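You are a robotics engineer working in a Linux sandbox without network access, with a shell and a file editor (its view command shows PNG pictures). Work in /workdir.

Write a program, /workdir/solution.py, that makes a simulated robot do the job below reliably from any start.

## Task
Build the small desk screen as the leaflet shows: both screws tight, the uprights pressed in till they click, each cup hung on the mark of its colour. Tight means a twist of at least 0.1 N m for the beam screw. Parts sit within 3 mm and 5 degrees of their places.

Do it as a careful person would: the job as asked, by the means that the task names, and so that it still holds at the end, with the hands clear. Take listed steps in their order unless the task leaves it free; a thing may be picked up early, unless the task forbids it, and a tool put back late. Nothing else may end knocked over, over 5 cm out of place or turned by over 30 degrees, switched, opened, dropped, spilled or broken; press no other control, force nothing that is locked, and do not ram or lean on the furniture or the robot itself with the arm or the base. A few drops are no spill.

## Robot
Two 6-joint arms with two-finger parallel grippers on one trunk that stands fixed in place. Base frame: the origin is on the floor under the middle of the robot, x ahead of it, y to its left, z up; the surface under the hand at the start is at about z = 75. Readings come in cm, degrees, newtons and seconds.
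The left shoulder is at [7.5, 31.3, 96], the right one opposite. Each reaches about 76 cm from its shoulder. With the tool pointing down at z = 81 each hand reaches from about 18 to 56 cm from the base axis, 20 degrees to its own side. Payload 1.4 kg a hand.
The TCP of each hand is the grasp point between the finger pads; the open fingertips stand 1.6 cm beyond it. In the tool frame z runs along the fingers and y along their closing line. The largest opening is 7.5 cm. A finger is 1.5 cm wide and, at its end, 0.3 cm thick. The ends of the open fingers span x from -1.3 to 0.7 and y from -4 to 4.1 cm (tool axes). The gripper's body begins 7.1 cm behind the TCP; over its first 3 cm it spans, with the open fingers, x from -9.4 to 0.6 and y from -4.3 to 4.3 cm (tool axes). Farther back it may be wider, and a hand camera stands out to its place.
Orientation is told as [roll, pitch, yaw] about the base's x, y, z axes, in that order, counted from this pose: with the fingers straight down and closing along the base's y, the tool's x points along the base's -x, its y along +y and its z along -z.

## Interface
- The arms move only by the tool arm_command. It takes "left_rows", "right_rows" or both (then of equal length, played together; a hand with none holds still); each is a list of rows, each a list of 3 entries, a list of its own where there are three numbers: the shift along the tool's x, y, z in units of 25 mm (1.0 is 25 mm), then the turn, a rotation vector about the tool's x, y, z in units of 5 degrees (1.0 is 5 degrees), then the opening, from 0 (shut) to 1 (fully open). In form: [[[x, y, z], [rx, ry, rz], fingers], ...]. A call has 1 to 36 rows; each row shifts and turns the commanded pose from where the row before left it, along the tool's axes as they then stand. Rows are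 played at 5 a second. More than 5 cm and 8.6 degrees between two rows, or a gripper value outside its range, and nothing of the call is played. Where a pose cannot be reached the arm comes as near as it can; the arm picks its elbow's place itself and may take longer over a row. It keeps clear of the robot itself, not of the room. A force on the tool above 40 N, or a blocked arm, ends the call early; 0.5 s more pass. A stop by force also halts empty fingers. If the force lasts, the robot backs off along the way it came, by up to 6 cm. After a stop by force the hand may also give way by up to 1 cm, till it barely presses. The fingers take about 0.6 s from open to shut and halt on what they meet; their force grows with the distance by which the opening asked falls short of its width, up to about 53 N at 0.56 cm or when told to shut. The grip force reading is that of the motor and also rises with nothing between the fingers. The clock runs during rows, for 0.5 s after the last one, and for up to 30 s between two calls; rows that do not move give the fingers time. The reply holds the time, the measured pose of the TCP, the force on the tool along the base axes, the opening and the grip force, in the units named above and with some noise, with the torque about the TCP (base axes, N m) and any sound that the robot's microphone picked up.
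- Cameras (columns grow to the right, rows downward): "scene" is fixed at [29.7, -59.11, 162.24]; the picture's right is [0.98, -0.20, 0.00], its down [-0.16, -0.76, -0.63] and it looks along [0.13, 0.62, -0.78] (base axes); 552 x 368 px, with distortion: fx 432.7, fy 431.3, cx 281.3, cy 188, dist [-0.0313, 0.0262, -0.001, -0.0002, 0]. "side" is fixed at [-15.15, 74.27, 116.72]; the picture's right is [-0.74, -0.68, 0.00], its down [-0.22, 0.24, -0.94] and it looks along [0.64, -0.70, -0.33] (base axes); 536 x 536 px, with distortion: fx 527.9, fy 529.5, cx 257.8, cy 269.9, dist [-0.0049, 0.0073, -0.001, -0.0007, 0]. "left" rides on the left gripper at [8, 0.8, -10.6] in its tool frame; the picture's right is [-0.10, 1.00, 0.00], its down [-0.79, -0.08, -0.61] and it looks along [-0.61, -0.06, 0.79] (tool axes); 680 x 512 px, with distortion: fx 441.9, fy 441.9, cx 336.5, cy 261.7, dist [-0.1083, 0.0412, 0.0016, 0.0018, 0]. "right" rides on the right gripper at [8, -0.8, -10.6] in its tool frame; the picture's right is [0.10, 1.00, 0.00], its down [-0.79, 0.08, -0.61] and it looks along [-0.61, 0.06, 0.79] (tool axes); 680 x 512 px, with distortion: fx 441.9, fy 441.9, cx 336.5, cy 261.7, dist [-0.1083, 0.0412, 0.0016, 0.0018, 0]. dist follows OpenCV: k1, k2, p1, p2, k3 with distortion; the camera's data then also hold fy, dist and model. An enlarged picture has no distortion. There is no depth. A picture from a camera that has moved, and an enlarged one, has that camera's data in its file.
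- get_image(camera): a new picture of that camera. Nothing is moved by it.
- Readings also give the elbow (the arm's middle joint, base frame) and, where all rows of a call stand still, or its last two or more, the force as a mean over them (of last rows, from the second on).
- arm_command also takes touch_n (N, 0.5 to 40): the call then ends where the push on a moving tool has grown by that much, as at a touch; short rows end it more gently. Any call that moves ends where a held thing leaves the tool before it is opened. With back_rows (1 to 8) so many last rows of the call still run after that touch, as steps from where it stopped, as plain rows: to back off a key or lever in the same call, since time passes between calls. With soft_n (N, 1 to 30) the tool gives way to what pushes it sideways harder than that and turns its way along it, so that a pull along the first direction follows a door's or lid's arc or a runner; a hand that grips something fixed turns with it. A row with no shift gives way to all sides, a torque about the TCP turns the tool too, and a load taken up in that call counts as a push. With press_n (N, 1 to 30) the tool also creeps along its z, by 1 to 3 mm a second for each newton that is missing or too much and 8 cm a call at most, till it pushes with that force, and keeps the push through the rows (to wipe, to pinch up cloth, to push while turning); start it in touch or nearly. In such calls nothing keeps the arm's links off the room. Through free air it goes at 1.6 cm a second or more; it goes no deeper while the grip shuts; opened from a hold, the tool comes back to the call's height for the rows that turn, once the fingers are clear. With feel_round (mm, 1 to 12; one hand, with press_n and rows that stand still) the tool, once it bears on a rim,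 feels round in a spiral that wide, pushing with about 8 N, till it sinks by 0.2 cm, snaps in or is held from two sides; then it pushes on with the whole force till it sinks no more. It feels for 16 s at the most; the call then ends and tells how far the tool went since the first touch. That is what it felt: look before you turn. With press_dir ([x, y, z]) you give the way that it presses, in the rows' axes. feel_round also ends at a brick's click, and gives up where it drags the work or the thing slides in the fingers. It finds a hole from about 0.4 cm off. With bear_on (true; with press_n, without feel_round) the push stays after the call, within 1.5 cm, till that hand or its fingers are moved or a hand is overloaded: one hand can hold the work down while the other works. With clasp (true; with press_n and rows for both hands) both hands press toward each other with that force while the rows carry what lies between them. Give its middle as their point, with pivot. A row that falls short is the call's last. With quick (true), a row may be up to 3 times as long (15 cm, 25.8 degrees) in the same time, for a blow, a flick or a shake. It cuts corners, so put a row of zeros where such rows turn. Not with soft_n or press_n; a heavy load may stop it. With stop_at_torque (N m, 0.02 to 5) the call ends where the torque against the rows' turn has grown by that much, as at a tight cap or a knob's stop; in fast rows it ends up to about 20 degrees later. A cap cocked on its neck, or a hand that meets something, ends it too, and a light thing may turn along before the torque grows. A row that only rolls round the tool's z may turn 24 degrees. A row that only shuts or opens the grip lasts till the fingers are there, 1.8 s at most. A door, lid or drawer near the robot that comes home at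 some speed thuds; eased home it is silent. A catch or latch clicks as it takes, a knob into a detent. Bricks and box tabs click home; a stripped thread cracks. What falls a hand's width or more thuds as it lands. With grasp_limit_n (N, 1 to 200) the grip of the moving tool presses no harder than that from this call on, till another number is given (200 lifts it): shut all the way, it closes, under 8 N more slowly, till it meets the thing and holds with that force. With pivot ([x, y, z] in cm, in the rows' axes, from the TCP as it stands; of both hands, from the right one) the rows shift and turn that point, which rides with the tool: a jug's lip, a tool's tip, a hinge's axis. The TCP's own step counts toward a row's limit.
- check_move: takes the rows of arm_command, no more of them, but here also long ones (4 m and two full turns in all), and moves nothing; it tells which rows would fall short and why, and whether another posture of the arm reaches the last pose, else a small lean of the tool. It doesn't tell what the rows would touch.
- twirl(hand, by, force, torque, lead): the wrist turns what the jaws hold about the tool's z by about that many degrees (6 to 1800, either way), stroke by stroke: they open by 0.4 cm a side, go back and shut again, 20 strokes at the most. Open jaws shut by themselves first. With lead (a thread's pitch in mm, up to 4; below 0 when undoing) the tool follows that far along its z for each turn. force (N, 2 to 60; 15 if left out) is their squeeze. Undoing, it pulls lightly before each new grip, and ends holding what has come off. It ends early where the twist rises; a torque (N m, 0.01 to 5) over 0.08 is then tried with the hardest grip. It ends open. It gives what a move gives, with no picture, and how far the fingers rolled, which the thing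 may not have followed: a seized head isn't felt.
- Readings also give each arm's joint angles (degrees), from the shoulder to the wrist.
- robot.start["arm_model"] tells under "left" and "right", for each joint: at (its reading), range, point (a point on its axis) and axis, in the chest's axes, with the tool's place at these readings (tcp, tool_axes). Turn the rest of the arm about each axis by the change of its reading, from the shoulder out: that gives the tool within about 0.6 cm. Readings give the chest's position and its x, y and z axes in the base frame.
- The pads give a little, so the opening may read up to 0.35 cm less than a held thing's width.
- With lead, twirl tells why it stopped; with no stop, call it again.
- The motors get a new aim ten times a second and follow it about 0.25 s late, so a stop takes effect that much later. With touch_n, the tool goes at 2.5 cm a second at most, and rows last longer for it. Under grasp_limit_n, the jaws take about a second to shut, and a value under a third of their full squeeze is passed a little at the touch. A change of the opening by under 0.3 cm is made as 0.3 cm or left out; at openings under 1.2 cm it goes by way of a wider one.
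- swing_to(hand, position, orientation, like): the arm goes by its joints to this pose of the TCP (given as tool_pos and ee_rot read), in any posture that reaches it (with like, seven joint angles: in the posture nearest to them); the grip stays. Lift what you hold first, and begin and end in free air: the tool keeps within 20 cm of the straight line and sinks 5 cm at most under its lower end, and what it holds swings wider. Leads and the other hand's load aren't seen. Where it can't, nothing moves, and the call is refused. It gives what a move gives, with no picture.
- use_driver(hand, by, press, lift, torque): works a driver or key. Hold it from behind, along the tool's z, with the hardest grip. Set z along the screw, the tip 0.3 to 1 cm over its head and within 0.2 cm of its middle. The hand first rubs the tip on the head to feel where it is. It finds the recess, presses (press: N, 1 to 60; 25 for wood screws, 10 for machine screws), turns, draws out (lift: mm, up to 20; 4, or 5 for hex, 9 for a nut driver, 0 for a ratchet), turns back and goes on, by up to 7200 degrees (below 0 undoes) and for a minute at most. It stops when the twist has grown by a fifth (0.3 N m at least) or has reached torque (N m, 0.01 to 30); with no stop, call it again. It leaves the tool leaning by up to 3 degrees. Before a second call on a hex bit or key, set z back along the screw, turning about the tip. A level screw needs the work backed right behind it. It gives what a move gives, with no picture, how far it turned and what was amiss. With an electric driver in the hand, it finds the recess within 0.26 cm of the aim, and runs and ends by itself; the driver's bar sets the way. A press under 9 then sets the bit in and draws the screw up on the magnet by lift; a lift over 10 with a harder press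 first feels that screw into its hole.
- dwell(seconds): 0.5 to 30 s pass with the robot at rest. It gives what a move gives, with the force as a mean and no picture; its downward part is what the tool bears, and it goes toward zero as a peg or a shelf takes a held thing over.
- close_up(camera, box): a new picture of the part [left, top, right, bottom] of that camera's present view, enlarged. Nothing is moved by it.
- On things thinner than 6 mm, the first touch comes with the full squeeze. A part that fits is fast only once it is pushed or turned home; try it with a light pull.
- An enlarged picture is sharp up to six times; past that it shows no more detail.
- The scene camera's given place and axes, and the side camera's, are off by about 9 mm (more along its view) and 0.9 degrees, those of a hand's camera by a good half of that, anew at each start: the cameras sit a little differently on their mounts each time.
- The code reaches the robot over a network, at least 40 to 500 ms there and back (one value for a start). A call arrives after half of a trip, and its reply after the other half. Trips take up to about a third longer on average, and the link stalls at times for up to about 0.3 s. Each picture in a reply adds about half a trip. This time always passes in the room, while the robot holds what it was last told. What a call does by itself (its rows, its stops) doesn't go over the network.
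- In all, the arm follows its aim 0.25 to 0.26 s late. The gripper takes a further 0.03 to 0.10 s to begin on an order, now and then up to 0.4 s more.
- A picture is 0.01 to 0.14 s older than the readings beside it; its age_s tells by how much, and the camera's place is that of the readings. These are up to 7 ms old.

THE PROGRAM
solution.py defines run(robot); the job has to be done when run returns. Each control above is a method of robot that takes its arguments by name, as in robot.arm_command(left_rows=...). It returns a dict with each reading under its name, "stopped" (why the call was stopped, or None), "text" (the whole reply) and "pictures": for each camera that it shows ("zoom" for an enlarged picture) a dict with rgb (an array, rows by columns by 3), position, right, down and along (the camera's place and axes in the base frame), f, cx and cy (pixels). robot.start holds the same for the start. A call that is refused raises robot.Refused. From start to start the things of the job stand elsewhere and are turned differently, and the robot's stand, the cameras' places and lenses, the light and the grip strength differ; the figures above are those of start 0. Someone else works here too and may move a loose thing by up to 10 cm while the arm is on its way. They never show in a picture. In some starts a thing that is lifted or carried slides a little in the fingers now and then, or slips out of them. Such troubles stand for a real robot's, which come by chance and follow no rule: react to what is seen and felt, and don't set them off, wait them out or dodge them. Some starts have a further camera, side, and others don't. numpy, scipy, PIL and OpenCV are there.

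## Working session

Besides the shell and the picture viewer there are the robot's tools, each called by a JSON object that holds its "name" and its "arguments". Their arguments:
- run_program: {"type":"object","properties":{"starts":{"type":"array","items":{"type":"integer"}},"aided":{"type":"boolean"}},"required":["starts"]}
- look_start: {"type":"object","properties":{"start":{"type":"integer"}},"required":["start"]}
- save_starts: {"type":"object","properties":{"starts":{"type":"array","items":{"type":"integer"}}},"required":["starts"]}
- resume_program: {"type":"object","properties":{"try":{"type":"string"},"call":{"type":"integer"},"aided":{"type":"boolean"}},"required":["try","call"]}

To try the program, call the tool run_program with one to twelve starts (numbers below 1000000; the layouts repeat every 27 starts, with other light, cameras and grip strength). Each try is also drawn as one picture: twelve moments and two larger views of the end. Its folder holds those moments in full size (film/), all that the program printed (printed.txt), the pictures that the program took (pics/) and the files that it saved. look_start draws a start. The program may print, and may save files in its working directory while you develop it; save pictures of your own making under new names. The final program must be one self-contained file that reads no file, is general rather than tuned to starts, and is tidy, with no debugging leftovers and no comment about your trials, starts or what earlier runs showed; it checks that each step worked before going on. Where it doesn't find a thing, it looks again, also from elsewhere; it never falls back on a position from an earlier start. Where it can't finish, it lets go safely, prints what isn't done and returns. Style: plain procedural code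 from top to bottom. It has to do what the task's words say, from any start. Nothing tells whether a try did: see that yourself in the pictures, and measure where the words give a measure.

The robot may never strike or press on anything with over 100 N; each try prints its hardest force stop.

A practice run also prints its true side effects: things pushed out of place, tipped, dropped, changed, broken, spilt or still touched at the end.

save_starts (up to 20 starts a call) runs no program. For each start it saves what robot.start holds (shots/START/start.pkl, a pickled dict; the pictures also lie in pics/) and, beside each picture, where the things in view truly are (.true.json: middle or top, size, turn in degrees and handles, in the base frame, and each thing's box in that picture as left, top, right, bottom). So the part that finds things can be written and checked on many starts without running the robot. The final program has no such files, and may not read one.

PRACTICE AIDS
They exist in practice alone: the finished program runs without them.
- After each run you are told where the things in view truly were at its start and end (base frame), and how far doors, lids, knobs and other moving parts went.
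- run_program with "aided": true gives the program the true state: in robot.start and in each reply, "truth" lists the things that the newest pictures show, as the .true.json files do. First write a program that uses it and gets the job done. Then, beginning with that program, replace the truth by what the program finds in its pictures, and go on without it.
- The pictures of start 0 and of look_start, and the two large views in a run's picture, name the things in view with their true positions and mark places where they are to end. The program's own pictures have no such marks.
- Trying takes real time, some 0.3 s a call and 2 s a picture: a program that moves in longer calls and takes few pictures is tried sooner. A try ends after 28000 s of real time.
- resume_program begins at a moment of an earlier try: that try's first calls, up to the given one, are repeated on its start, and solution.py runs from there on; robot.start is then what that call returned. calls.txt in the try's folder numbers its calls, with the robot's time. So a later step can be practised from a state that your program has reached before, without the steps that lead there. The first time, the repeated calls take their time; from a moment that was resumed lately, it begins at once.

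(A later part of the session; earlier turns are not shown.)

{"name": "run_program", "arguments": {"starts": [20,21,22,23,24,25,26,90,91,92,93,94]}}

```text
start 20: the program ran to its end; ended at 3149 s after 1728 calls; force stops 0; side effects: none; picture: runs/046_start20/film.png
truly, at the start (base frame, cm): screen foot middle [61.7, 8.8, 77.4], turned -90.0 degrees; round spacer middle [66.2, 32.2, 76.5], turned -180.0 degrees; round spacer middle [63.7, 40.3, 76.5], turned 163.0 degrees; short beam middle [43.9, -8.8, 76.2], turned -89.0 degrees; felt slat middle [34.5, 28.9, 77.8], turned -94.0 degrees; felt slat middle [38.3, 28.6, 77.8], turned -94.0 degrees; felt slat middle [30.7, 29.2, 77.8], turned -94.0 degrees; top rail middle [33.4, -20.5, 75.7], turned -102.0 degrees; pen cup middle [51.3, -13.0, 79.4], turned -90.0 degrees; clip cup middle [51.3, -22.0, 77.7], turned -90.0 degrees; note cup middle [51.4, -30.1, 78.4], turned -89.0 degrees; beam screw middle [49.9, 35.5, 77.2], turned 176.0 degrees; grooved upright middle [53.5, 44.7, 84.5], turned -94.0 degrees; beam screw middle [49.7, 31.5, 77.2], turned 176.0 degrees; grooved upright middle [53.1, 38.8, 84.5], turned -94.0 degrees; slat rest middle [34.5, 28.9, 76.0], turned -94.0 degrees
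truly, at the end (base frame, cm): screen foot middle [39.0, 2.3, 77.4], turned -139.0 degrees; round spacer middle [46.6, 8.9, 77.3], turned 32.0 degrees; round spacer middle [31.6, -4.3, 77.3], turned 55.0 degrees; short beam middle [39.0, 2.4, 80.0], turned 41.0 degrees; felt slat middle [39.0, 2.5, 84.1], turned -139.0 degrees; felt slat middle [38.9, 2.3, 88.5], turned 41.0 degrees; felt slat middle [38.9, 2.3, 92.9], turned 41.0 degrees; top rail middle [39.1, 2.4, 96.1], turned -139.0 degrees; pen cup middle [45.7, 10.7, 92.7], turned -139.0 degrees; clip cup middle [37.9, 3.8, 94.5], turned -139.0 degrees; note cup middle [30.1, -3.3, 93.7], turned -139.0 degrees; beam screw middle [31.5, -4.2, 80.4], turned 68.0 degrees; grooved upright middle [26.0, -8.9, 87.9], turned 42.0 degrees; beam screw middle [46.6, 8.9, 80.4], turned 45.0 degrees; grooved upright middle [51.9, 13.7, 87.9], turned -139.0 degrees; slat rest middle [34.5, 28.9, 76.0], turned -94.0 degrees
The desk screen is built.

start 21: the program ran to its end; ended at 3192 s after 1645 calls; force stops 0; side effects: none; picture: runs/046_start21/film.png
truly, at the start (base frame, cm): screen foot middle [61.8, 6.1, 77.4], turned -91.0 degrees; round spacer middle [72.7, 22.8, 76.5], turned -169.0 degrees; round spacer middle [68.2, 32.6, 76.5], turned -160.0 degrees; short beam middle [42.0, -16.2, 76.2], turned -91.0 degrees; felt slat middle [33.4, 29.2, 77.8], turned -75.0 degrees; felt slat middle [37.1, 30.2, 77.8], turned -75.0 degrees; felt slat middle [29.7, 28.2, 77.8], turned -75.0 degrees; top rail middle [30.6, -15.1, 75.7], turned -81.0 degrees; pen cup middle [49.5, -12.0, 79.4], turned -92.0 degrees; clip cup middle [51.6, -22.1, 77.7], turned -108.0 degrees; note cup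 middle [51.6, -33.0, 78.4], turned -82.0 degrees; beam screw middle [49.5, 22.0, 77.2], turned -180.0 degrees; grooved upright middle [52.5, 31.5, 84.5], turned -90.0 degrees; beam screw middle [49.5, 18.0, 77.2], turned -180.0 degrees; grooved upright middle [52.5, 25.5, 84.5], turned -90.0 degrees; slat rest middle [33.4, 29.2, 76.0], turned -75.0 degrees
truly, at the end (base frame, cm): screen foot middle [37.4, 2.2, 77.4], turned -141.0 degrees; round spacer middle [29.6, -4.1, 77.3], turned 83.0 degrees; round spacer middle [45.2, 8.4, 77.3], turned 76.0 degrees; short beam middle [37.3, 2.2, 80.0], turned -141.0 degrees; felt slat middle [37.3, 2.3, 84.1], turned 39.0 degrees; felt slat middle [37.3, 2.2, 88.5], turned 39.0 degrees; felt slat middle [37.2, 2.1, 92.9], turned -141.0 degrees; top rail middle [37.4, 2.3, 96.1], turned -141.0 degrees; pen cup middle [44.4, 10.2, 92.7], turned -141.0 degrees; clip cup middle [36.3, 3.8, 94.5], turned -141.0 degrees; note cup middle [28.2, -3.0, 93.7], turned -141.0 degrees; beam screw middle [29.5, -4.0, 80.4], turned 67.0 degrees; grooved upright middle [23.8, -8.5, 87.9], turned 39.0 degrees; beam screw middle [45.2, 8.4, 80.4], turned 58.0 degrees; grooved upright middle [50.7, 13.0, 87.9], turned -142.0 degrees; slat rest middle [33.3, 29.2, 76.0], turned -75.0 degrees
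The desk screen is built.

start 22: the program ran to its end; ended at 3093 s after 1902 calls; force stops 0; side effects: none; picture: runs/046_start22/film.png
truly, at the start (base frame, cm): screen foot middle [61.5, 12.0, 77.4], turned -90.0 degrees; round spacer middle [66.8, 37.7, 76.5], turned 176.0 degrees; round spacer middle [67.1, 49.4, 76.5], turned 177.0 degrees; short beam middle [42.3, -15.5, 76.2], turned -85.0 degrees; felt slat middle [33.5, 30.5, 77.8], turned -98.0 degrees; felt slat middle [37.3, 30.0, 77.8], turned -98.0 degrees; felt slat middle [29.8, 31.0, 77.8], turned -98.0 degrees; top rail middle [33.3, -11.1, 75.7], turned -89.0 degrees; pen cup middle [51.1, -6.4, 79.4], turned -90.0 degrees; clip cup middle [51.4, -14.0, 77.7], turned -92.0 degrees; note cup middle [51.3, -24.9, 78.4], turned -82.0 degrees; beam screw middle [49.0, 33.6, 77.2], turned -175.0 degrees; grooved upright middle [51.1, 43.3, 84.5], turned -85.0 degrees; beam screw middle [49.3, 29.6, 77.2], turned -175.0 degrees; grooved upright middle [51.7, 37.3, 84.5], turned -85.0 degrees; slat rest middle [33.5, 30.5, 76.0], turned -98.0 degrees
truly, at the end (base frame, cm): screen foot middle [38.9, 3.5, 77.4], turned -130.0 degrees; round spacer middle [32.5, -4.0, 77.3], turned 12.0 degrees; round spacer middle [45.4, 11.2, 77.3], turned 21.0 degrees; short beam middle [39.0, 3.6, 80.0], turned -130.0 degrees; felt slat middle [39.0, 3.6, 84.1], turned -130.0 degrees; felt slat middle [39.0, 3.5, 88.5], turned -130.0 degrees; felt slat middle [38.9, 3.5, 92.9], turned 50.0 degrees; top rail middle [39.0, 3.7, 96.1], turned -130.0 degrees; pen cup middle [44.4, 12.9, 92.7], turned -130.0 degrees; clip cup middle [37.6, 4.8, 94.5], turned -130.0 degrees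; note cup middle [31.0, -3.3, 93.7], turned -130.0 degrees; beam screw middle [32.5, -4.1, 80.4], turned 89.0 degrees; grooved upright middle [27.9, -9.6, 88.0], turned 51.0 degrees; beam screw middle [45.4, 11.2, 80.4], turned 76.0 degrees; grooved upright middle [50.0, 16.8, 87.9], turned -130.0 degrees; slat rest middle [33.4, 30.5, 76.0], turned -98.0 degrees
The desk screen is built.

start 23: the program ran to its end; ended at 2919 s after 1678 calls; force stops 0; side effects: none; picture: runs/046_start23/film.png
truly, at the start (base frame, cm): screen foot middle [61.6, 11.8, 77.4], turned -90.0 degrees; round spacer middle [69.5, 35.7, 76.5], turned -177.0 degrees; round spacer middle [50.6, 47.7, 76.5], turned -167.0 degrees; short beam middle [41.7, -3.3, 76.2], turned -91.0 degrees; felt slat middle [32.1, 27.9, 77.8], turned -92.0 degrees; felt slat middle [35.9, 27.8, 77.8], turned -92.0 degrees; felt slat middle [28.3, 28.0, 77.8], turned -92.0 degrees; top rail middle [32.1, -11.5, 75.7], turned -78.0 degrees; pen cup middle [50.6, 0.5, 79.4], turned -99.0 degrees; clip cup middle [51.6, -13.1, 77.7], turned -118.0 degrees; note cup middle [54.3, -29.3, 78.4], turned -107.0 degrees; beam screw middle [48.5, 29.9, 77.2], turned 178.0 degrees; grooved upright middle [51.7, 39.3, 84.5], turned -92.0 degrees; beam screw middle [48.3, 25.9, 77.2], turned 178.0 degrees; grooved upright middle [51.6, 33.3, 84.5], turned -92.0 degrees; slat rest middle [32.1, 27.9, 76.0], turned -92.0 degrees
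truly, at the end (base frame, cm): screen foot middle [37.5, 2.5, 77.4], turned -135.0 degrees; round spacer middle [44.5, 9.5, 77.3], turned 97.0 degrees; round spacer middle [30.4, -4.6, 77.3], turned 52.0 degrees; short beam middle [37.4, 2.5, 80.0], turned -135.0 degrees; felt slat middle [37.4, 2.5, 84.1], turned 45.0 degrees; felt slat middle [37.4, 2.4, 88.5], turned -135.0 degrees; felt slat middle [37.4, 2.4, 92.9], turned -135.0 degrees; top rail middle [37.5, 2.5, 96.1], turned -135.0 degrees; pen cup middle [43.7, 11.2, 92.7], turned -135.0 degrees; clip cup middle [36.3, 3.9, 94.5], turned -135.0 degrees; note cup middle [28.9, -3.8, 93.7], turned -135.0 degrees; beam screw middle [30.4, -4.6, 80.4], turned 34.0 degrees; grooved upright middle [25.2, -9.6, 87.9], turned 45.0 degrees; beam screw middle [44.6, 9.5, 80.4], turned 70.0 degrees; grooved upright middle [49.7, 14.6, 87.9], turned -135.0 degrees; slat rest middle [32.1, 27.9, 76.0], turned -92.0 degrees
The desk screen is built.

start 24: the program ran to its end; ended at 3480 s after 1688 calls; force stops 0; side effects: none; picture: runs/046_start24/film.png
truly, at the start (base frame, cm): screen foot middle [61.5, 7.0, 77.4], turned -90.0 degrees; round spacer middle [69.9, 34.0, 76.5], turned 159.0 degrees; round spacer middle [60.9, 38.7, 76.5], turned -173.0 degrees; short beam middle [42.4, -8.5, 76.2], turned -93.0 degrees; felt slat middle [37.2, 30.3, 77.8], turned -91.0 degrees; felt slat middle [41.0, 30.3, 77.8], turned -91.0 degrees; felt slat middle [33.4, 30.4, 77.8], turned -91.0 degrees; top rail middle [27.5, -6.6, 75.7], turned -78.0 degrees; pen cup middle [50.5, -13.4, 79.4], turned -84.0 degrees; clip cup middle [51.8, -22.4, 77.7], turned -88.0 degrees; note cup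 middle [53.5, -32.1, 78.4], turned -101.0 degrees; beam screw middle [48.5, 32.5, 77.2], turned -176.0 degrees; grooved upright middle [50.8, 42.2, 84.5], turned -86.0 degrees; beam screw middle [48.8, 28.5, 77.2], turned -176.0 degrees; grooved upright middle [51.2, 36.2, 84.5], turned -86.0 degrees; slat rest middle [37.2, 30.3, 76.0], turned -91.0 degrees
truly, at the end (base frame, cm): screen foot middle [39.8, 1.5, 77.4], turned -137.0 degrees; round spacer middle [47.1, 8.3, 77.3], turned 0.0 degrees; round spacer middle [32.5, -5.4, 77.3], turned -7.0 degrees; short beam middle [39.7, 1.5, 80.0], turned -137.0 degrees; felt slat middle [39.7, 1.5, 84.1], turned -137.0 degrees; felt slat middle [39.7, 1.4, 88.5], turned -137.0 degrees; felt slat middle [39.7, 1.4, 92.9], turned -137.0 degrees; top rail middle [39.8, 1.5, 96.1], turned -137.0 degrees; pen cup middle [46.3, 10.1, 92.7], turned -137.0 degrees; clip cup middle [38.7, 2.9, 94.5], turned -137.0 degrees; note cup middle [31.0, -4.6, 93.7], turned -137.0 degrees; beam screw middle [32.5, -5.4, 80.4], turned 75.0 degrees; grooved upright middle [27.2, -10.3, 88.0], turned 44.0 degrees; beam screw middle [47.1, 8.3, 80.4], turned 58.0 degrees; grooved upright middle [52.2, 13.3, 87.9], turned -137.0 degrees; slat rest middle [37.1, 30.4, 76.0], turned -91.0 degrees
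The desk screen is built.

start 25: the program ran to its end; ended at 184 s after 85 calls; force stops 0; side effects: none; picture: runs/046_start25/film.png
truly, at the start (base frame, cm): screen foot middle [61.5, 7.0, 77.4], turned -90.0 degrees; round spacer middle [69.9, 31.0, 76.5], turned 149.0 degrees; round spacer middle [66.7, 39.8, 76.5], turned 175.0 degrees; short beam middle [41.7, -20.2, 76.2], turned -94.0 degrees; felt slat middle [36.7, 28.0, 77.8], turned -93.0 degrees; felt slat middle [40.5, 27.8, 77.8], turned -93.0 degrees; felt slat middle [32.9, 28.2, 77.8], turned -93.0 degrees; top rail middle [30.9, -10.1, 75.7], turned -97.0 degrees; pen cup middle [51.3, -10.2, 79.4], turned -101.0 degrees; clip cup middle [50.6, -25.2, 77.7], turned -93.0 degrees; note cup middle [50.1, -35.4, 78.4], turned -80.0 degrees; beam screw middle [49.6, 32.6, 77.2], turned -171.0 degrees; grooved upright middle [51.0, 42.4, 84.5], turned -81.0 degrees; beam screw middle [50.2, 28.6, 77.2], turned -171.0 degrees; grooved upright middle [52.0, 36.5, 84.5], turned -81.0 degrees; slat rest middle [36.7, 28.0, 76.0], turned -93.0 degrees
truly, at the end (base frame, cm): screen foot middle [61.5, 7.0, 77.4], turned -90.0 degrees; round spacer middle [69.9, 31.0, 76.5], turned 149.0 degrees; round spacer middle [66.7, 39.8, 76.5], turned 175.0 degrees; short beam middle [41.7, -20.2, 76.2], turned -94.0 degrees; felt slat middle [36.7, 28.0, 77.8], turned -93.0 degrees; felt slat middle [40.5, 27.8, 77.8], turned -93.0 degrees; felt slat middle [32.9, 28.2, 77.8], turned -93.0 degrees; top rail middle [30.9, -10.1, 75.7], turned -97.0 degrees; pen cup middle [51.3, -10.2, 79.4], turned -101.0 degrees; clip cup middle [50.6, -25.2, 77.7], turned -93.0 degrees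; note cup middle [50.1, -35.4, 78.4], turned -80.0 degrees; beam screw middle [49.6, 32.6, 77.2], turned -171.0 degrees; grooved upright middle [51.0, 42.4, 84.5], turned -81.0 degrees; beam screw middle [50.2, 28.6, 77.2], turned -171.0 degrees; grooved upright middle [52.0, 36.5, 84.5], turned -81.0 degrees; slat rest middle [36.7, 28.0, 76.0], turned -93.0 degrees
Not done: spacer 1, spacer 2, beam, screw 1, screw 2, upright 1, upright 2, brown slat, beige slat, teal slat, rail, pen, clip, note

start 26: the program ran to its end; ended at 3301 s after 1822 calls; force stops 0; side effects: none; picture: runs/046_start26/film.png
truly, at the start (base frame, cm): screen foot middle [61.5, 7.0, 77.4], turned -90.0 degrees; round spacer middle [75.2, 18.8, 76.5], turned -152.0 degrees; round spacer middle [73.0, 37.2, 76.5], turned -160.0 degrees; short beam middle [40.8, -11.5, 76.2], turned -90.0 degrees; felt slat middle [36.4, 26.8, 77.8], turned -79.0 degrees; felt slat middle [40.1, 27.5, 77.8], turned -79.0 degrees; felt slat middle [32.6, 26.0, 77.8], turned -79.0 degrees; top rail middle [33.4, -20.0, 75.7], turned -92.0 degrees; pen cup middle [48.8, -10.9, 79.4], turned -94.0 degrees; clip cup middle [53.6, -24.9, 77.7], turned -123.0 degrees; note cup middle [53.4, -33.8, 78.4], turned -97.0 degrees; grooved upright middle [53.9, 41.9, 84.5], turned -96.0 degrees; grooved upright middle [53.2, 35.9, 84.5], turned -96.0 degrees; slat rest middle [36.4, 26.8, 76.0], turned -79.0 degrees; fittings block middle [51.7, 35.8, 76.1], turned -96.0 degrees
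truly, at the end (base frame, cm): screen foot middle [38.4, 3.0, 77.4], turned -140.0 degrees; round spacer middle [30.8, -3.4, 77.3], turned 127.0 degrees; round spacer middle [46.1, 9.5, 77.3], turned 90.0 degrees; short beam middle [38.5, 3.1, 80.0], turned 40.0 degrees; felt slat middle [38.6, 3.1, 84.1], turned 40.0 degrees; felt slat middle [38.5, 3.0, 88.5], turned 40.0 degrees; felt slat middle [38.4, 3.0, 92.9], turned -140.0 degrees; top rail middle [38.5, 3.1, 96.1], turned -140.0 degrees; pen cup middle [45.4, 11.3, 92.7], turned -140.0 degrees; clip cup middle [37.4, 4.5, 94.5], turned -140.0 degrees; note cup middle [29.4, -2.4, 93.7], turned -140.0 degrees; beam screw middle [30.8, -3.4, 80.4], turned 69.0 degrees; grooved upright middle [25.3, -7.9, 88.0], turned 40.0 degrees; grooved upright middle [51.7, 14.1, 87.9], turned -140.0 degrees; slat rest middle [35.8, 27.1, 76.0], turned -81.0 degrees; fittings block middle [51.6, 35.9, 76.1], turned -96.0 degrees
The desk screen is built.

start 90: the program ran to its end; ended at 2911 s after 1778 calls; force stops 0; side effects: none; picture: runs/046_start90/film.png
truly, at the start (base frame, cm): screen foot middle [62.0, 8.5, 77.4], turned -90.0 degrees; round spacer middle [63.3, 30.6, 76.5], turned -169.0 degrees; round spacer middle [51.4, 44.0, 76.5], turned 169.0 degrees; short beam middle [41.6, -20.5, 76.2], turned -87.0 degrees; felt slat middle [31.8, 26.7, 77.8], turned -111.0 degrees; felt slat middle [35.4, 25.4, 77.8], turned -111.0 degrees; felt slat middle [28.3, 28.1, 77.8], turned -111.0 degrees; top rail middle [33.2, -20.3, 75.7], turned -86.0 degrees; pen cup middle [51.7, -8.7, 79.4], turned -99.0 degrees; clip cup middle [52.2, -17.8, 77.7], turned -103.0 degrees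; note cup middle [50.7, -35.5, 78.4], turned -93.0 degrees; beam screw middle [49.2, 26.7, 77.2], turned -180.0 degrees; grooved upright middle [52.1, 36.3, 84.5], turned -90.0 degrees; beam screw middle [49.2, 22.7, 77.2], turned -180.0 degrees; grooved upright middle [52.2, 30.3, 84.5], turned -90.0 degrees; slat rest middle [31.8, 26.7, 76.0], turned -111.0 degrees
truly, at the end (base frame, cm): screen foot middle [39.3, 1.7, 77.4], turned -139.0 degrees; round spacer middle [31.8, -4.8, 77.3], turned 5.0 degrees; round spacer middle [46.8, 8.3, 77.3], turned -24.0 degrees; short beam middle [39.3, 1.7, 80.0], turned 41.0 degrees; felt slat middle [39.4, 1.7, 84.1], turned -139.0 degrees; felt slat middle [39.2, 1.6, 88.5], turned -139.0 degrees; felt slat middle [39.2, 1.6, 92.9], turned 41.0 degrees; top rail middle [39.3, 1.8, 96.1], turned -139.0 degrees; pen cup middle [45.8, 9.8, 92.7], turned -139.0 degrees; clip cup middle [38.2, 3.2, 94.5], turned -139.0 degrees; note cup middle [30.4, -3.9, 93.7], turned -139.0 degrees; beam screw middle [31.8, -4.8, 80.4], turned 73.0 degrees; grooved upright middle [26.3, -9.6, 88.0], turned 41.0 degrees; beam screw middle [46.9, 8.3, 80.4], turned 89.0 degrees; grooved upright middle [52.3, 13.0, 88.0], turned -138.0 degrees; slat rest middle [31.9, 26.7, 76.0], turned -111.0 degrees
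The desk screen is built.

start 91: the program ran to its end; ended at 2922 s after 1662 calls; force stops 0; side effects: screen rail on the floor; picture: runs/046_start91/film.png
truly, at the start (base frame, cm): screen foot middle [61.5, 12.0, 77.4], turned -90.0 degrees; round spacer middle [70.0, 36.5, 76.5], turned -168.0 degrees; round spacer middle [59.8, 42.7, 76.5], turned -166.0 degrees; short beam middle [42.2, -10.3, 76.2], turned -84.0 degrees; felt slat middle [28.7, 28.5, 77.8], turned -91.0 degrees; felt slat middle [32.5, 28.4, 77.8], turned -91.0 degrees; felt slat middle [24.9, 28.6, 77.8], turned -91.0 degrees; top rail middle [29.6, -9.2, 75.7], turned -98.0 degrees; pen cup middle [51.4, -7.8, 79.4], turned -93.0 degrees; clip cup middle [51.9, -15.7, 77.7], turned -92.0 degrees; note cup middle [51.4, -25.3, 78.4], turned -98.0 degrees; grooved upright middle [52.2, 42.0, 84.5], turned -93.0 degrees; beam screw middle [48.4, 28.7, 77.2], turned 177.0 degrees; grooved upright middle [51.8, 36.0, 84.5], turned -93.0 degrees; slat rest middle [28.7, 28.5, 76.0], turned -91.0 degrees; fittings block middle [50.3, 35.8, 76.1], turned -93.0 degrees
truly, at the end (base frame, cm): screen foot middle [37.7, 3.5, 77.4], turned -133.0 degrees; round spacer middle [44.5, 10.8, 77.3], turned 66.0 degrees; round spacer middle [30.8, -3.8, 77.3], turned 72.0 degrees; short beam middle [37.6, 3.6, 80.0], turned -133.0 degrees; felt slat middle [37.6, 3.5, 84.1], turned -133.0 degrees; felt slat middle [37.6, 3.5, 88.5], turned -133.0 degrees; felt slat middle [37.6, 3.5, 92.9], turned 47.0 degrees; top rail middle [-42.1, -33.0, 0.7], turned 14.0 degrees; pen cup middle [42.3, -31.9, 79.4], turned -116.0 degrees; clip cup middle [51.3, -13.2, 77.7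], turned -74.0 degrees; note cup middle [51.4, -25.8, 78.4], turned -93.0 degrees; beam screw middle [30.9, -3.8, 80.4], turned 80.0 degrees; grooved upright middle [26.0, -9.1, 88.0], turned 48.0 degrees; beam screw middle [44.5, 10.9, 80.4], turned 62.0 degrees; grooved upright middle [49.3, 16.2, 87.9], turned -133.0 degrees; slat rest middle [28.7, 28.5, 76.0], turned -91.0 degrees
Not done: rail, pen, clip, note

start 92: the program ran to its end; ended at 3034 s after 1769 calls; force stops 0; side effects: none; picture: runs/046_start92/film.png
truly, at the start (base frame, cm): screen foot middle [61.5, 7.0, 77.4], turned -90.0 degrees; round spacer middle [64.6, 29.2, 76.5], turned -155.0 degrees; round spacer middle [70.2, 38.5, 76.5], turned 154.0 degrees; short beam middle [42.7, -12.4, 76.2], turned -88.0 degrees; felt slat middle [34.8, 26.5, 77.8], turned -98.0 degrees; felt slat middle [38.5, 26.0, 77.8], turned -98.0 degrees; felt slat middle [31.0, 27.0, 77.8], turned -98.0 degrees; top rail middle [27.8, -12.6, 75.7], turned -93.0 degrees; pen cup middle [51.5, -11.2, 79.4], turned -85.0 degrees; clip cup middle [51.1, -21.3, 77.7], turned -76.0 degrees; note cup middle [52.5, -30.3, 78.4], turned -98.0 degrees; beam screw middle [48.6, 31.4, 77.2], turned 176.0 degrees; grooved upright middle [52.3, 40.6, 84.5], turned -94.0 degrees; grooved upright middle [51.8, 34.7, 84.5], turned -94.0 degrees; slat rest middle [34.8, 26.5, 76.0], turned -98.0 degrees; fittings block middle [50.3, 34.5, 76.1], turned -94.0 degrees
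truly, at the end (base frame, cm): screen foot middle [39.6, 1.5, 77.4], turned -139.0 degrees; round spacer middle [47.2, 8.0, 77.3], turned 80.0 degrees; round spacer middle [32.1, -5.0, 77.3], turned 66.0 degrees; short beam middle [39.6, 1.6, 80.0], turned -139.0 degrees; felt slat middle [39.7, 1.5, 84.1], turned -139.0 degrees; felt slat middle [39.7, 1.5, 88.5], turned 41.0 degrees; felt slat middle [39.6, 1.5, 92.9], turned -139.0 degrees; top rail middle [39.7, 1.6, 96.1], turned -140.0 degrees; pen cup middle [46.5, 9.8, 92.7], turned -139.0 degrees; clip cup middle [38.5, 3.0, 94.5], turned -140.0 degrees; note cup middle [30.7, -4.0, 93.7], turned -139.0 degrees; beam screw middle [32.1, -5.0, 80.4], turned 75.0 degrees; grooved upright middle [26.6, -9.6, 88.0], turned 41.0 degrees; grooved upright middle [52.7, 12.8, 87.9], turned -139.0 degrees; slat rest middle [34.8, 26.5, 76.0], turned -98.0 degrees; fittings block middle [50.3, 34.5, 76.1], turned -94.0 degrees
The desk screen is built.

start 93: the program ran to its end; ended at 2939 s after 1798 calls; force stops 0; side effects: none; picture: runs/046_start93/film.png
truly, at the start (base frame, cm): screen foot middle [61.6, 5.2, 77.4], turned -91.0 degrees; round spacer middle [66.7, 27.7, 76.5], turned 164.0 degrees; round spacer middle [73.8, 41.6, 76.5], turned 163.0 degrees; short beam middle [42.0, -12.8, 76.2], turned -83.0 degrees; felt slat middle [37.2, 30.4, 77.8], turned -84.0 degrees; felt slat middle [40.9, 30.8, 77.8], turned -84.0 degrees; felt slat middle [33.4, 30.0, 77.8], turned -84.0 degrees; top rail middle [27.0, -11.4, 75.7], turned -96.0 degrees; pen cup middle [51.4, -14.1, 79.4], turned -92.0 degrees; clip cup middle [53.0, -22.3, 77.7], turned -90.0 degrees;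 note cup middle [53.8, -35.0, 78.4], turned -99.0 degrees; beam screw middle [49.0, 29.6, 77.2], turned -180.0 degrees; grooved upright middle [51.9, 39.1, 84.5], turned -90.0 degrees; beam screw middle [49.0, 25.6, 77.2], turned -180.0 degrees; grooved upright middle [51.9, 33.1, 84.5], turned -90.0 degrees; slat rest middle [37.2, 30.4, 76.0], turned -84.0 degrees
truly, at the end (base frame, cm): screen foot middle [39.0, 2.2, 77.4], turned -145.0 degrees; round spacer middle [47.2, 7.9, 77.3], turned 102.0 degrees; round spacer middle [30.8, -3.5, 77.3], turned 38.0 degrees; short beam middle [38.9, 2.2, 80.0], turned 35.0 degrees; felt slat middle [38.9, 2.2, 84.1], turned -145.0 degrees; felt slat middle [38.9, 2.1, 88.5], turned 35.0 degrees; felt slat middle [38.9, 2.1, 92.9], turned 35.0 degrees; top rail middle [39.1, 2.2, 96.1], turned -145.0 degrees; pen cup middle [46.7, 9.7, 92.7], turned -145.0 degrees; clip cup middle [38.0, 3.7, 94.5], turned -145.0 degrees; note cup middle [29.6, -2.4, 93.7], turned -146.0 degrees; beam screw middle [30.8, -3.5, 80.4], turned 52.0 degrees; grooved upright middle [24.8, -7.6, 87.9], turned 35.0 degrees; beam screw middle [47.2, 7.9, 80.4], turned 50.0 degrees; grooved upright middle [53.1, 12.0, 87.9], turned -145.0 degrees; slat rest middle [37.2, 30.4, 76.0], turned -84.0 degrees
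The desk screen is built.

start 94: the program ran to its end; ended at 3328 s after 1749 calls; force stops 0; side effects: none; picture: runs/046_start94/film.png
truly, at the start (base frame, cm): screen foot middle [61.5, 7.0, 77.4], turned -90.0 degrees; round spacer middle [74.1, 32.4, 76.5], turned 169.0 degrees; round spacer middle [64.5, 40.9, 76.5], turned 165.0 degrees; short beam middle [40.5, -15.9, 76.2], turned -88.0 degrees; felt slat middle [31.2, 27.5, 77.8], turned -78.0 degrees; felt slat middle [34.9, 28.2, 77.8], turned -78.0 degrees; felt slat middle [27.5, 26.7, 77.8], turned -78.0 degrees; top rail middle [32.3, -11.0, 75.7], turned -84.0 degrees; pen cup middle [49.0, -11.3, 79.4], turned -91.0 degrees; clip cup middle [50.2, -21.1, 77.7], turned -98.0 degrees; note cup middle [49.9, -30.6, 78.4], turned -83.0 degrees; beam screw middle [49.0, 35.4, 77.2], turned 176.0 degrees; grooved upright middle [52.6, 44.7, 84.5], turned -94.0 degrees; beam screw middle [48.7, 31.4, 77.2], turned 176.0 degrees; grooved upright middle [52.2, 38.7, 84.5], turned -94.0 degrees; slat rest middle [31.2, 27.5, 76.0], turned -78.0 degrees
truly, at the end (base frame, cm): screen foot middle [38.6, 2.5, 77.4], turned -137.0 degrees; round spacer middle [45.9, 9.2, 77.3], turned 54.0 degrees; round spacer middle [31.3, -4.3, 77.3], turned -10.0 degrees; short beam middle [38.6, 2.5, 80.0], turned 43.0 degrees; felt slat middle [38.7, 2.5, 84.1], turned -137.0 degrees; felt slat middle [38.7, 2.5, 88.5], turned 43.0 degrees; felt slat middle [38.7, 2.5, 92.9], turned 43.0 degrees; top rail middle [38.7, 2.5, 96.1], turned -137.0 degrees; pen cup middle [45.1, 10.9, 92.7], turned -137.0 degrees; clip cup middle [37.5, 3.9, 94.5], turned -137.0 degrees; note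 cup middle [29.9, -3.5, 93.7], turned -137.0 degrees; beam screw middle [31.3, -4.3, 80.4], turned 70.0 degrees; grooved upright middle [26.0, -9.3, 87.9], turned 43.0 degrees; beam screw middle [46.0, 9.3, 80.4], turned 76.0 degrees; grooved upright middle [51.2, 14.2, 87.9], turned -137.0 degrees; slat rest middle [31.1, 27.5, 76.0], turned -78.0 degrees
The desk screen is built.
```

```bash
cd /workdir/runs; ls 046_start25 046_start25/pics | head -80; cat 046_start25/calls.txt | tail -90 | tr '\n' ';'; ls 046_start91/film; ls 046_start91/pics | wc -l
```

```text
046_start25:
calls.txt
film
film.png
pics
printed.txt
solution.py

046_start25/pics:
000_left.json
000_left.png
000_right.json
000_right.png
000_scene.json
000_scene.png
000_side.json
000_side.png
004_left.json
004_left.png
008_right.json
008_right.png
013_left.json
013_left.png
018_right.json
018_right.png
022_left.json
022_left.png
026_right.json
026_right.png
030_left.json
030_left.png
034_left.json
034_left.png
038_left.json
038_left.png
042_left.json
042_left.png
046_left.json
046_left.png
050_left.json
050_left.png
054_right.json
054_right.png
060_left.json
060_left.png
064_right.json
064_right.png
068_left.json
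068_left.png
072_left.json
072_left.png
075_left.json
075_left.png
079_left.json
079_left.png
082_right.json
082_right.png
086_left.json
086_left.png
089_right.json
089_right.png
093_left.json
093_left.png
096_left.json
096_left.png
100_left.json
100_left.png
1 0.8 s swing_to;2 1.6 s swing_to;3 3.0 s arm_command;4 3.0 s get_image;5 4.5 s arm_command;6 5.7 s arm_command;7 5.7 s get_image;8 7.3 s arm_command;9 15.1 s arm_command;10 15.8 s swing_to;11 15.9 s get_image;12 29.2 s arm_command;13 30.4 s arm_command;14 31.2 s swing_to;15 31.2 s get_image;16 39.8 s arm_command;17 40.6 s swing_to;18 40.6 s get_image;19 46.3 s arm_command;20 47.1 s swing_to;21 47.2 s get_image;22 52.5 s arm_command;23 53.3 s swing_to;24 53.4 s get_image;25 58.4 s arm_command;26 59.2 s swing_to;27 59.2 s get_image;28 63.1 s arm_command;29 63.9 s swing_to;30 63.9 s get_image;31 69.3 s arm_command;32 70.1 s swing_to;33 70.2 s get_image;34 77.2 s arm_command;35 78.0 s swing_to;36 78.0 s get_image;37 83.2 s arm_command;38 84.0 s swing_to;39 84.1 s get_image;40 88.5 s arm_command;41 89.2 s swing_to;42 89.3 s get_image;43 98.1 s arm_command;44 103.8 s arm_command;45 104.6 s swing_to;46 104.7 s get_image;47 109.4 s arm_command;48 110.2 s swing_to;49 110.3 s get_image;50 115.1 s arm_command;51 115.8 s swing_to;52 115.9 s get_image;53 122.5 s arm_command;54 123.3 s swing_to;55 123.4 s get_image;56 128.1 s arm_command;57 128.8 s swing_to;58 128.9 s get_image;59 134.0 s arm_command;60 134.8 s swing_to;61 134.8 s get_image;62 138.9 s arm_command;63 139.7 s swing_to;64 139.8 s get_image;65 143.7 s arm_command;66 144.5 s swing_to;67 144.5 s get_image;68 148.2 s arm_command;69 148.9 s swing_to;70 149.0 s get_image;71 153.5 s arm_command;72 154.3 s swing_to;73 154.4 s get_image;74 157.6 s arm_command;75 158.3 s swing_to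;76 158.4 s get_image;77 161.7 s arm_command;78 162.5 s swing_to;79 162.6 s get_image;80 171.1 s arm_command;81 173.1 s arm_command;82 173.8 s swing_to;83 182.5 s arm_command;84 183.3 s arm_command;85 184.1 s swing_to;00_0s.png
01_67s.png
02_130s.png
03_253s.png
04_401s.png
05_628s.png
06_1036s.png
07_1279s.png
08_1572s.png
09_1940s.png
10_2395s.png
11_2922s.png
1050
```

View /workdir/runs/046_start25/film.png

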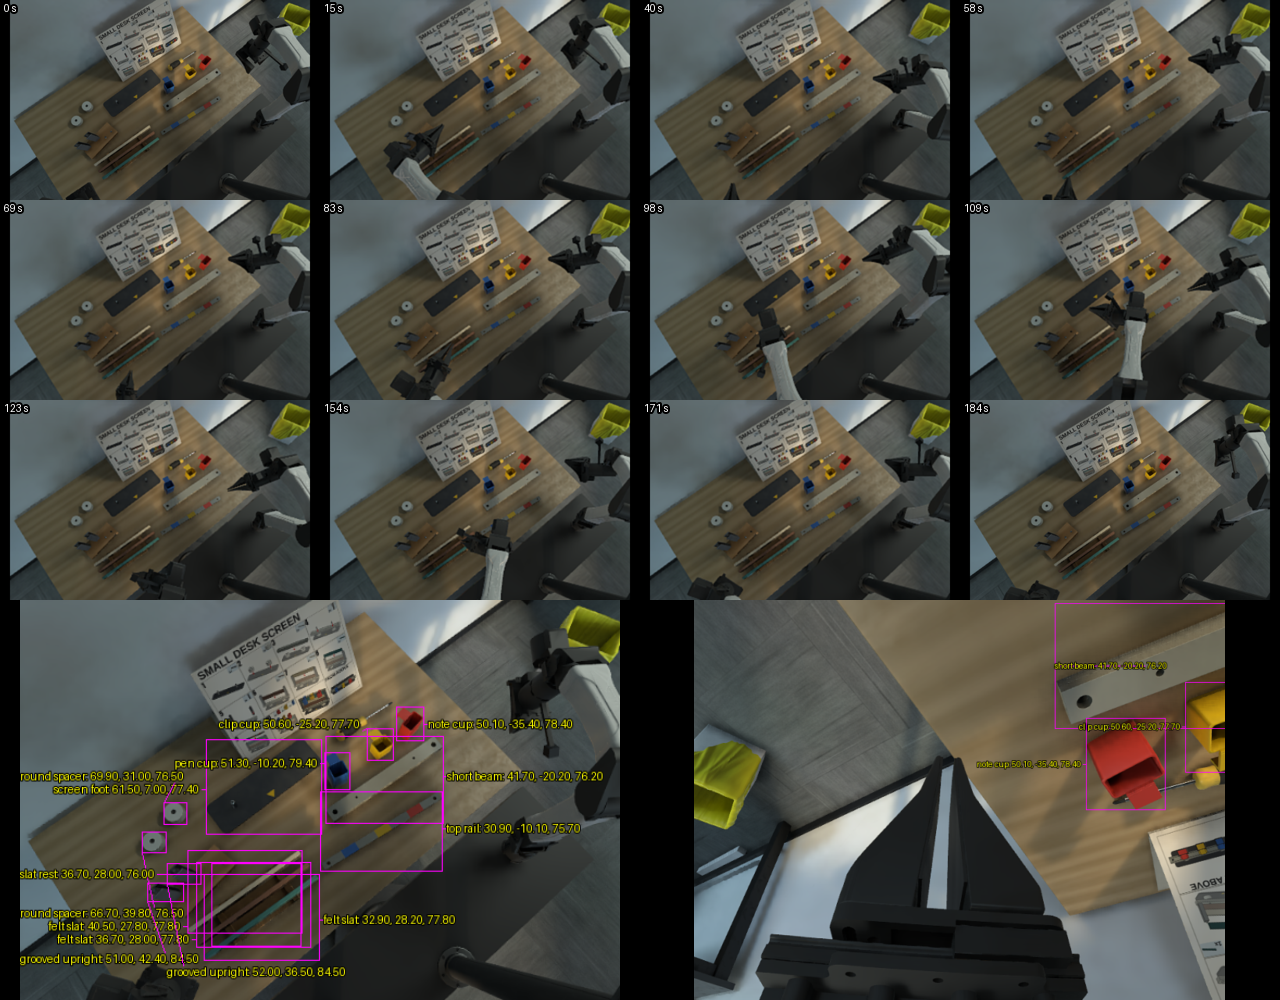

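View /workdir/runs/046_start91/film.png

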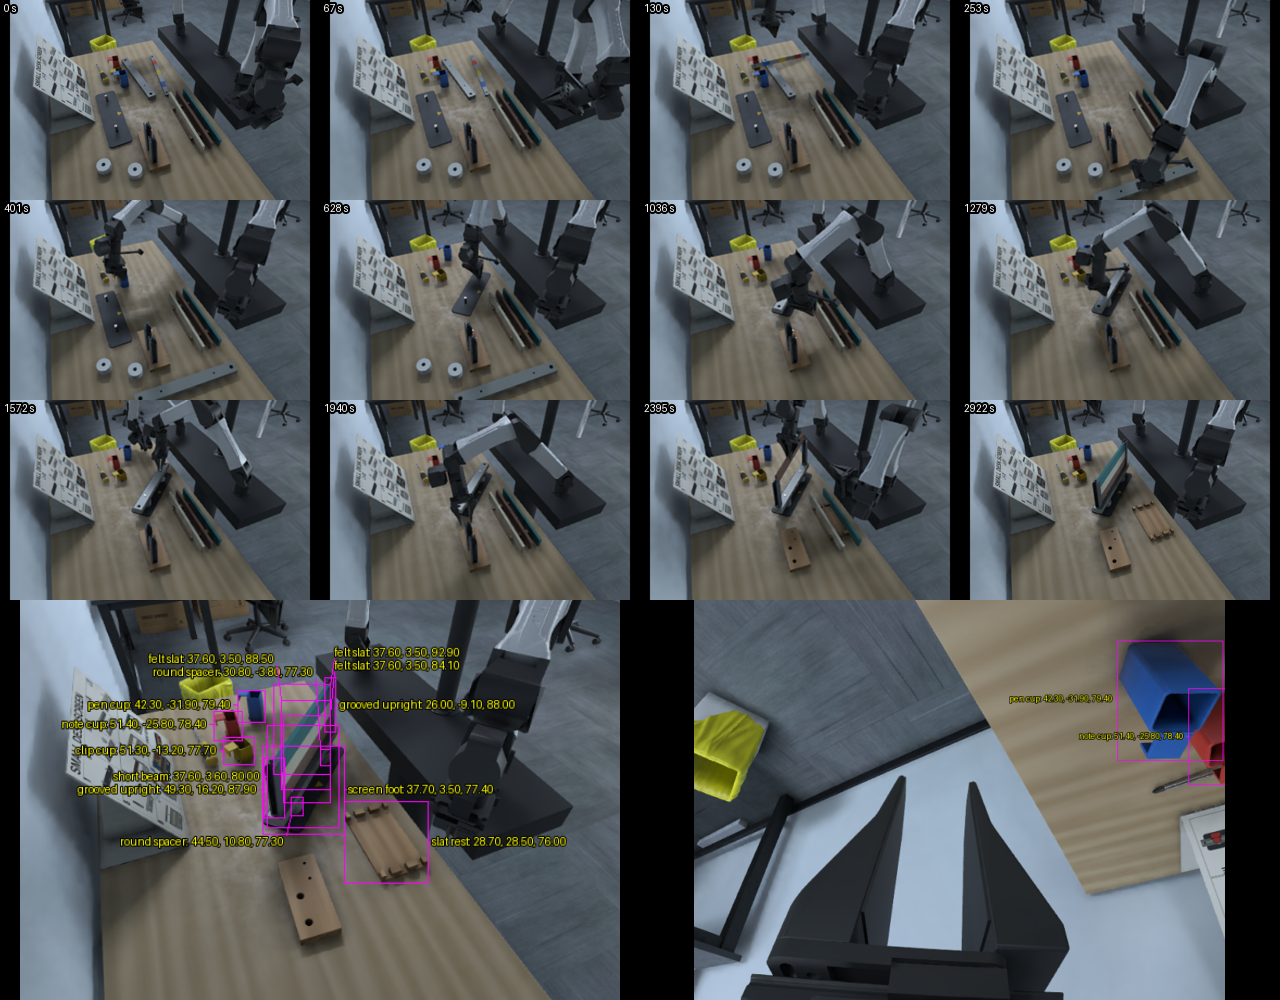

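```bash
cd /workdir/runs; sed -n 28,135p 046_start91/calls.txt | tr '\n' ';'; echo; ls 046_start91/pics/*.png | sed 's/.*\///' | sort -n | head -60 | tr '\n' ' '; cat ../dev/mg; cat ../dev/mont.py
```

```text
28 67.8 s swing_to;29 68.1 s get_image;30 72.0 s arm_command;31 72.9 s swing_to;32 73.1 s get_image;33 80.1 s arm_command;34 81.0 s swing_to;35 81.1 s get_image;36 86.2 s arm_command;37 87.1 s swing_to;38 87.2 s get_image;39 94.7 s arm_command;40 95.5 s swing_to;41 103.6 s arm_command;42 106.9 s arm_command;43 107.7 s swing_to;44 107.9 s get_image;45 110.6 s arm_command;46 110.8 s get_image;47 113.3 s arm_command;48 114.4 s arm_command;49 115.7 s arm_command;50 117.0 s arm_command;51 119.3 s arm_command;52 121.8 s arm_command;53 122.0 s get_image;54 129.8 s arm_command;55 130.7 s swing_to;56 131.6 s swing_to;57 132.7 s arm_command;58 134.0 s arm_command;59 140.9 s arm_command;60 141.7 s swing_to;61 141.9 s get_image;62 146.7 s arm_command;63 147.6 s swing_to;64 147.8 s get_image;65 154.5 s arm_command;66 155.4 s swing_to;67 155.6 s get_image;68 160.0 s arm_command;69 160.9 s swing_to;70 161.1 s get_image;71 166.1 s arm_command;72 167.0 s swing_to;73 176.6 s arm_command;74 182.3 s arm_command;75 183.2 s swing_to;76 183.4 s get_image;77 186.6 s arm_command;78 186.8 s get_image;79 189.7 s arm_command;80 190.8 s arm_command;81 191.9 s arm_command;82 193.0 s arm_command;83 194.1 s arm_command;84 195.9 s arm_command;85 197.2 s arm_command;86 199.5 s arm_command;87 202.0 s arm_command;88 202.2 s get_image;89 240.2 s arm_command;90 247.3 s arm_command;91 248.2 s swing_to;92 248.3 s get_image;93 251.9 s arm_command;94 253.2 s arm_command;95 254.6 s arm_command;96 257.6 s arm_command;97 257.7 s get_image;98 264.1 s arm_command;99 265.0 s swing_to;100 265.2 s get_image;101 269.0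 s arm_command;102 269.9 s swing_to;103 270.1 s get_image;104 273.8 s arm_command;105 274.7 s swing_to;106 274.9 s get_image;107 276.9 s arm_command;108 278.0 s arm_command;109 281.3 s arm_command;110 282.2 s swing_to;111 282.3 s get_image;112 285.6 s arm_command;113 286.4 s swing_to;114 286.6 s get_image;115 289.9 s arm_command;116 290.7 s swing_to;117 290.9 s get_image;118 300.5 s arm_command;119 301.4 s swing_to;120 301.6 s get_image;121 306.1 s arm_command;122 307.0 s swing_to;123 307.1 s get_image;124 314.1 s arm_command;125 315.1 s swing_to;126 315.3 s get_image;127 318.9 s arm_command;128 319.8 s swing_to;129 320.0 s get_image;130 329.5 s arm_command;131 336.1 s arm_command;132 337.0 s swing_to;133 337.2 s get_image;134 342.7 s arm_command;135 343.6 s swing_to;
000_left.png 000_right.png 000_scene.png 000_side.png 004_left.png 008_right.png 013_left.png 017_right.png 021_left.png 025_right.png 029_left.png 033_left.png 037_left.png 041_left.png 045_left.png 049_right.png 057_right.png 060_right.png 068_right.png 078_right.png 081_right.png 085_left.png 088_left.png 096_left.png 099_left.png 110_left.png 115_left.png 121_left.png 124_right.png 128_right.png 131_right.png 136_right.png 140_right.png 143_right.png 147_left.png 150_right.png 153_left.png 157_right.png 162_left.png 165_right.png 168_left.png 172_right.png 175_left.png 178_right.png 181_left.png 189_right.png 191_right.png 208_right.png 212_right.png 217_right.png 220_right.png 222_right.png 236_right.png 238_right.png 240_right.png 242_right.png 245_right.png 247_right.png 251_right.png 254_right.png #!/usr/bin/env python3
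# mg RUN cols w n1 n2 ... : montage of overlays (or raw with r prefix)
import sys,glob; sys.path.insert(0,'/workdir/dev'); import mont
d='/workdir/runs/'+sys.argv[1]+'/'
mont.mont([glob.glob(d+f'ov_{int(n):04d}_*')[0] for n in sys.argv[4:]],int(sys.argv[2]),int(sys.argv[3]))
import sys,cv2,numpy as np,glob
def mont(files,cols,w,out='/tmp/g.png',gain=1.0):
    ims=[]
    for f in files:
        im=cv2.imread(f) if isinstance(f,str) else f
        h=int(w*512/680); im=cv2.resize(im,(w,h),interpolation=cv2.INTER_AREA if im.shape[1]>w else cv2.INTER_CUBIC)
        if gain!=1: im=(255*(im/255.)**(1/gain)).astype(np.uint8)
        if isinstance(f,str): cv2.putText(im,f.split('/')[-1][:-4],(3,14),0,0.45,(0,255,255),1)
        ims.append(im)
    while len(ims)%cols: ims.append(np.zeros_like(ims[0]))
    cv2.imwrite(out,np.vstack([np.hstack(ims[i:i+cols]) for i in range(0,len(ims),cols)]))
def picfiles(n):
    run=glob.glob(f'/workdir/runs/{int(n):03d}_*')[0]
    return sorted([f for f in glob.glob(f'{run}/pics/*.png') if '/000_' not in f],key=lambda f:int(f.split('/')[-1].split('_')[0]))
if __name__=='__main__':
    import os
    if os.path.exists('/tmp/g.png'): os.remove('/tmp/g.png')
    fs=picfiles(sys.argv[1])
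    cols,w=int(sys.argv[2]),int(sys.argv[3])
    ids=[]
    for a in sys.argv[4].split(','):
        if '-' in a: x,y=a.split('-'); ids+=range(int(x),int(y)+1)
        else: ids.append(int(a))
    mont([fs[i] for i in ids],cols,w,gain=float(sys.argv[5]) if len(sys.argv)>5 else 1)
```

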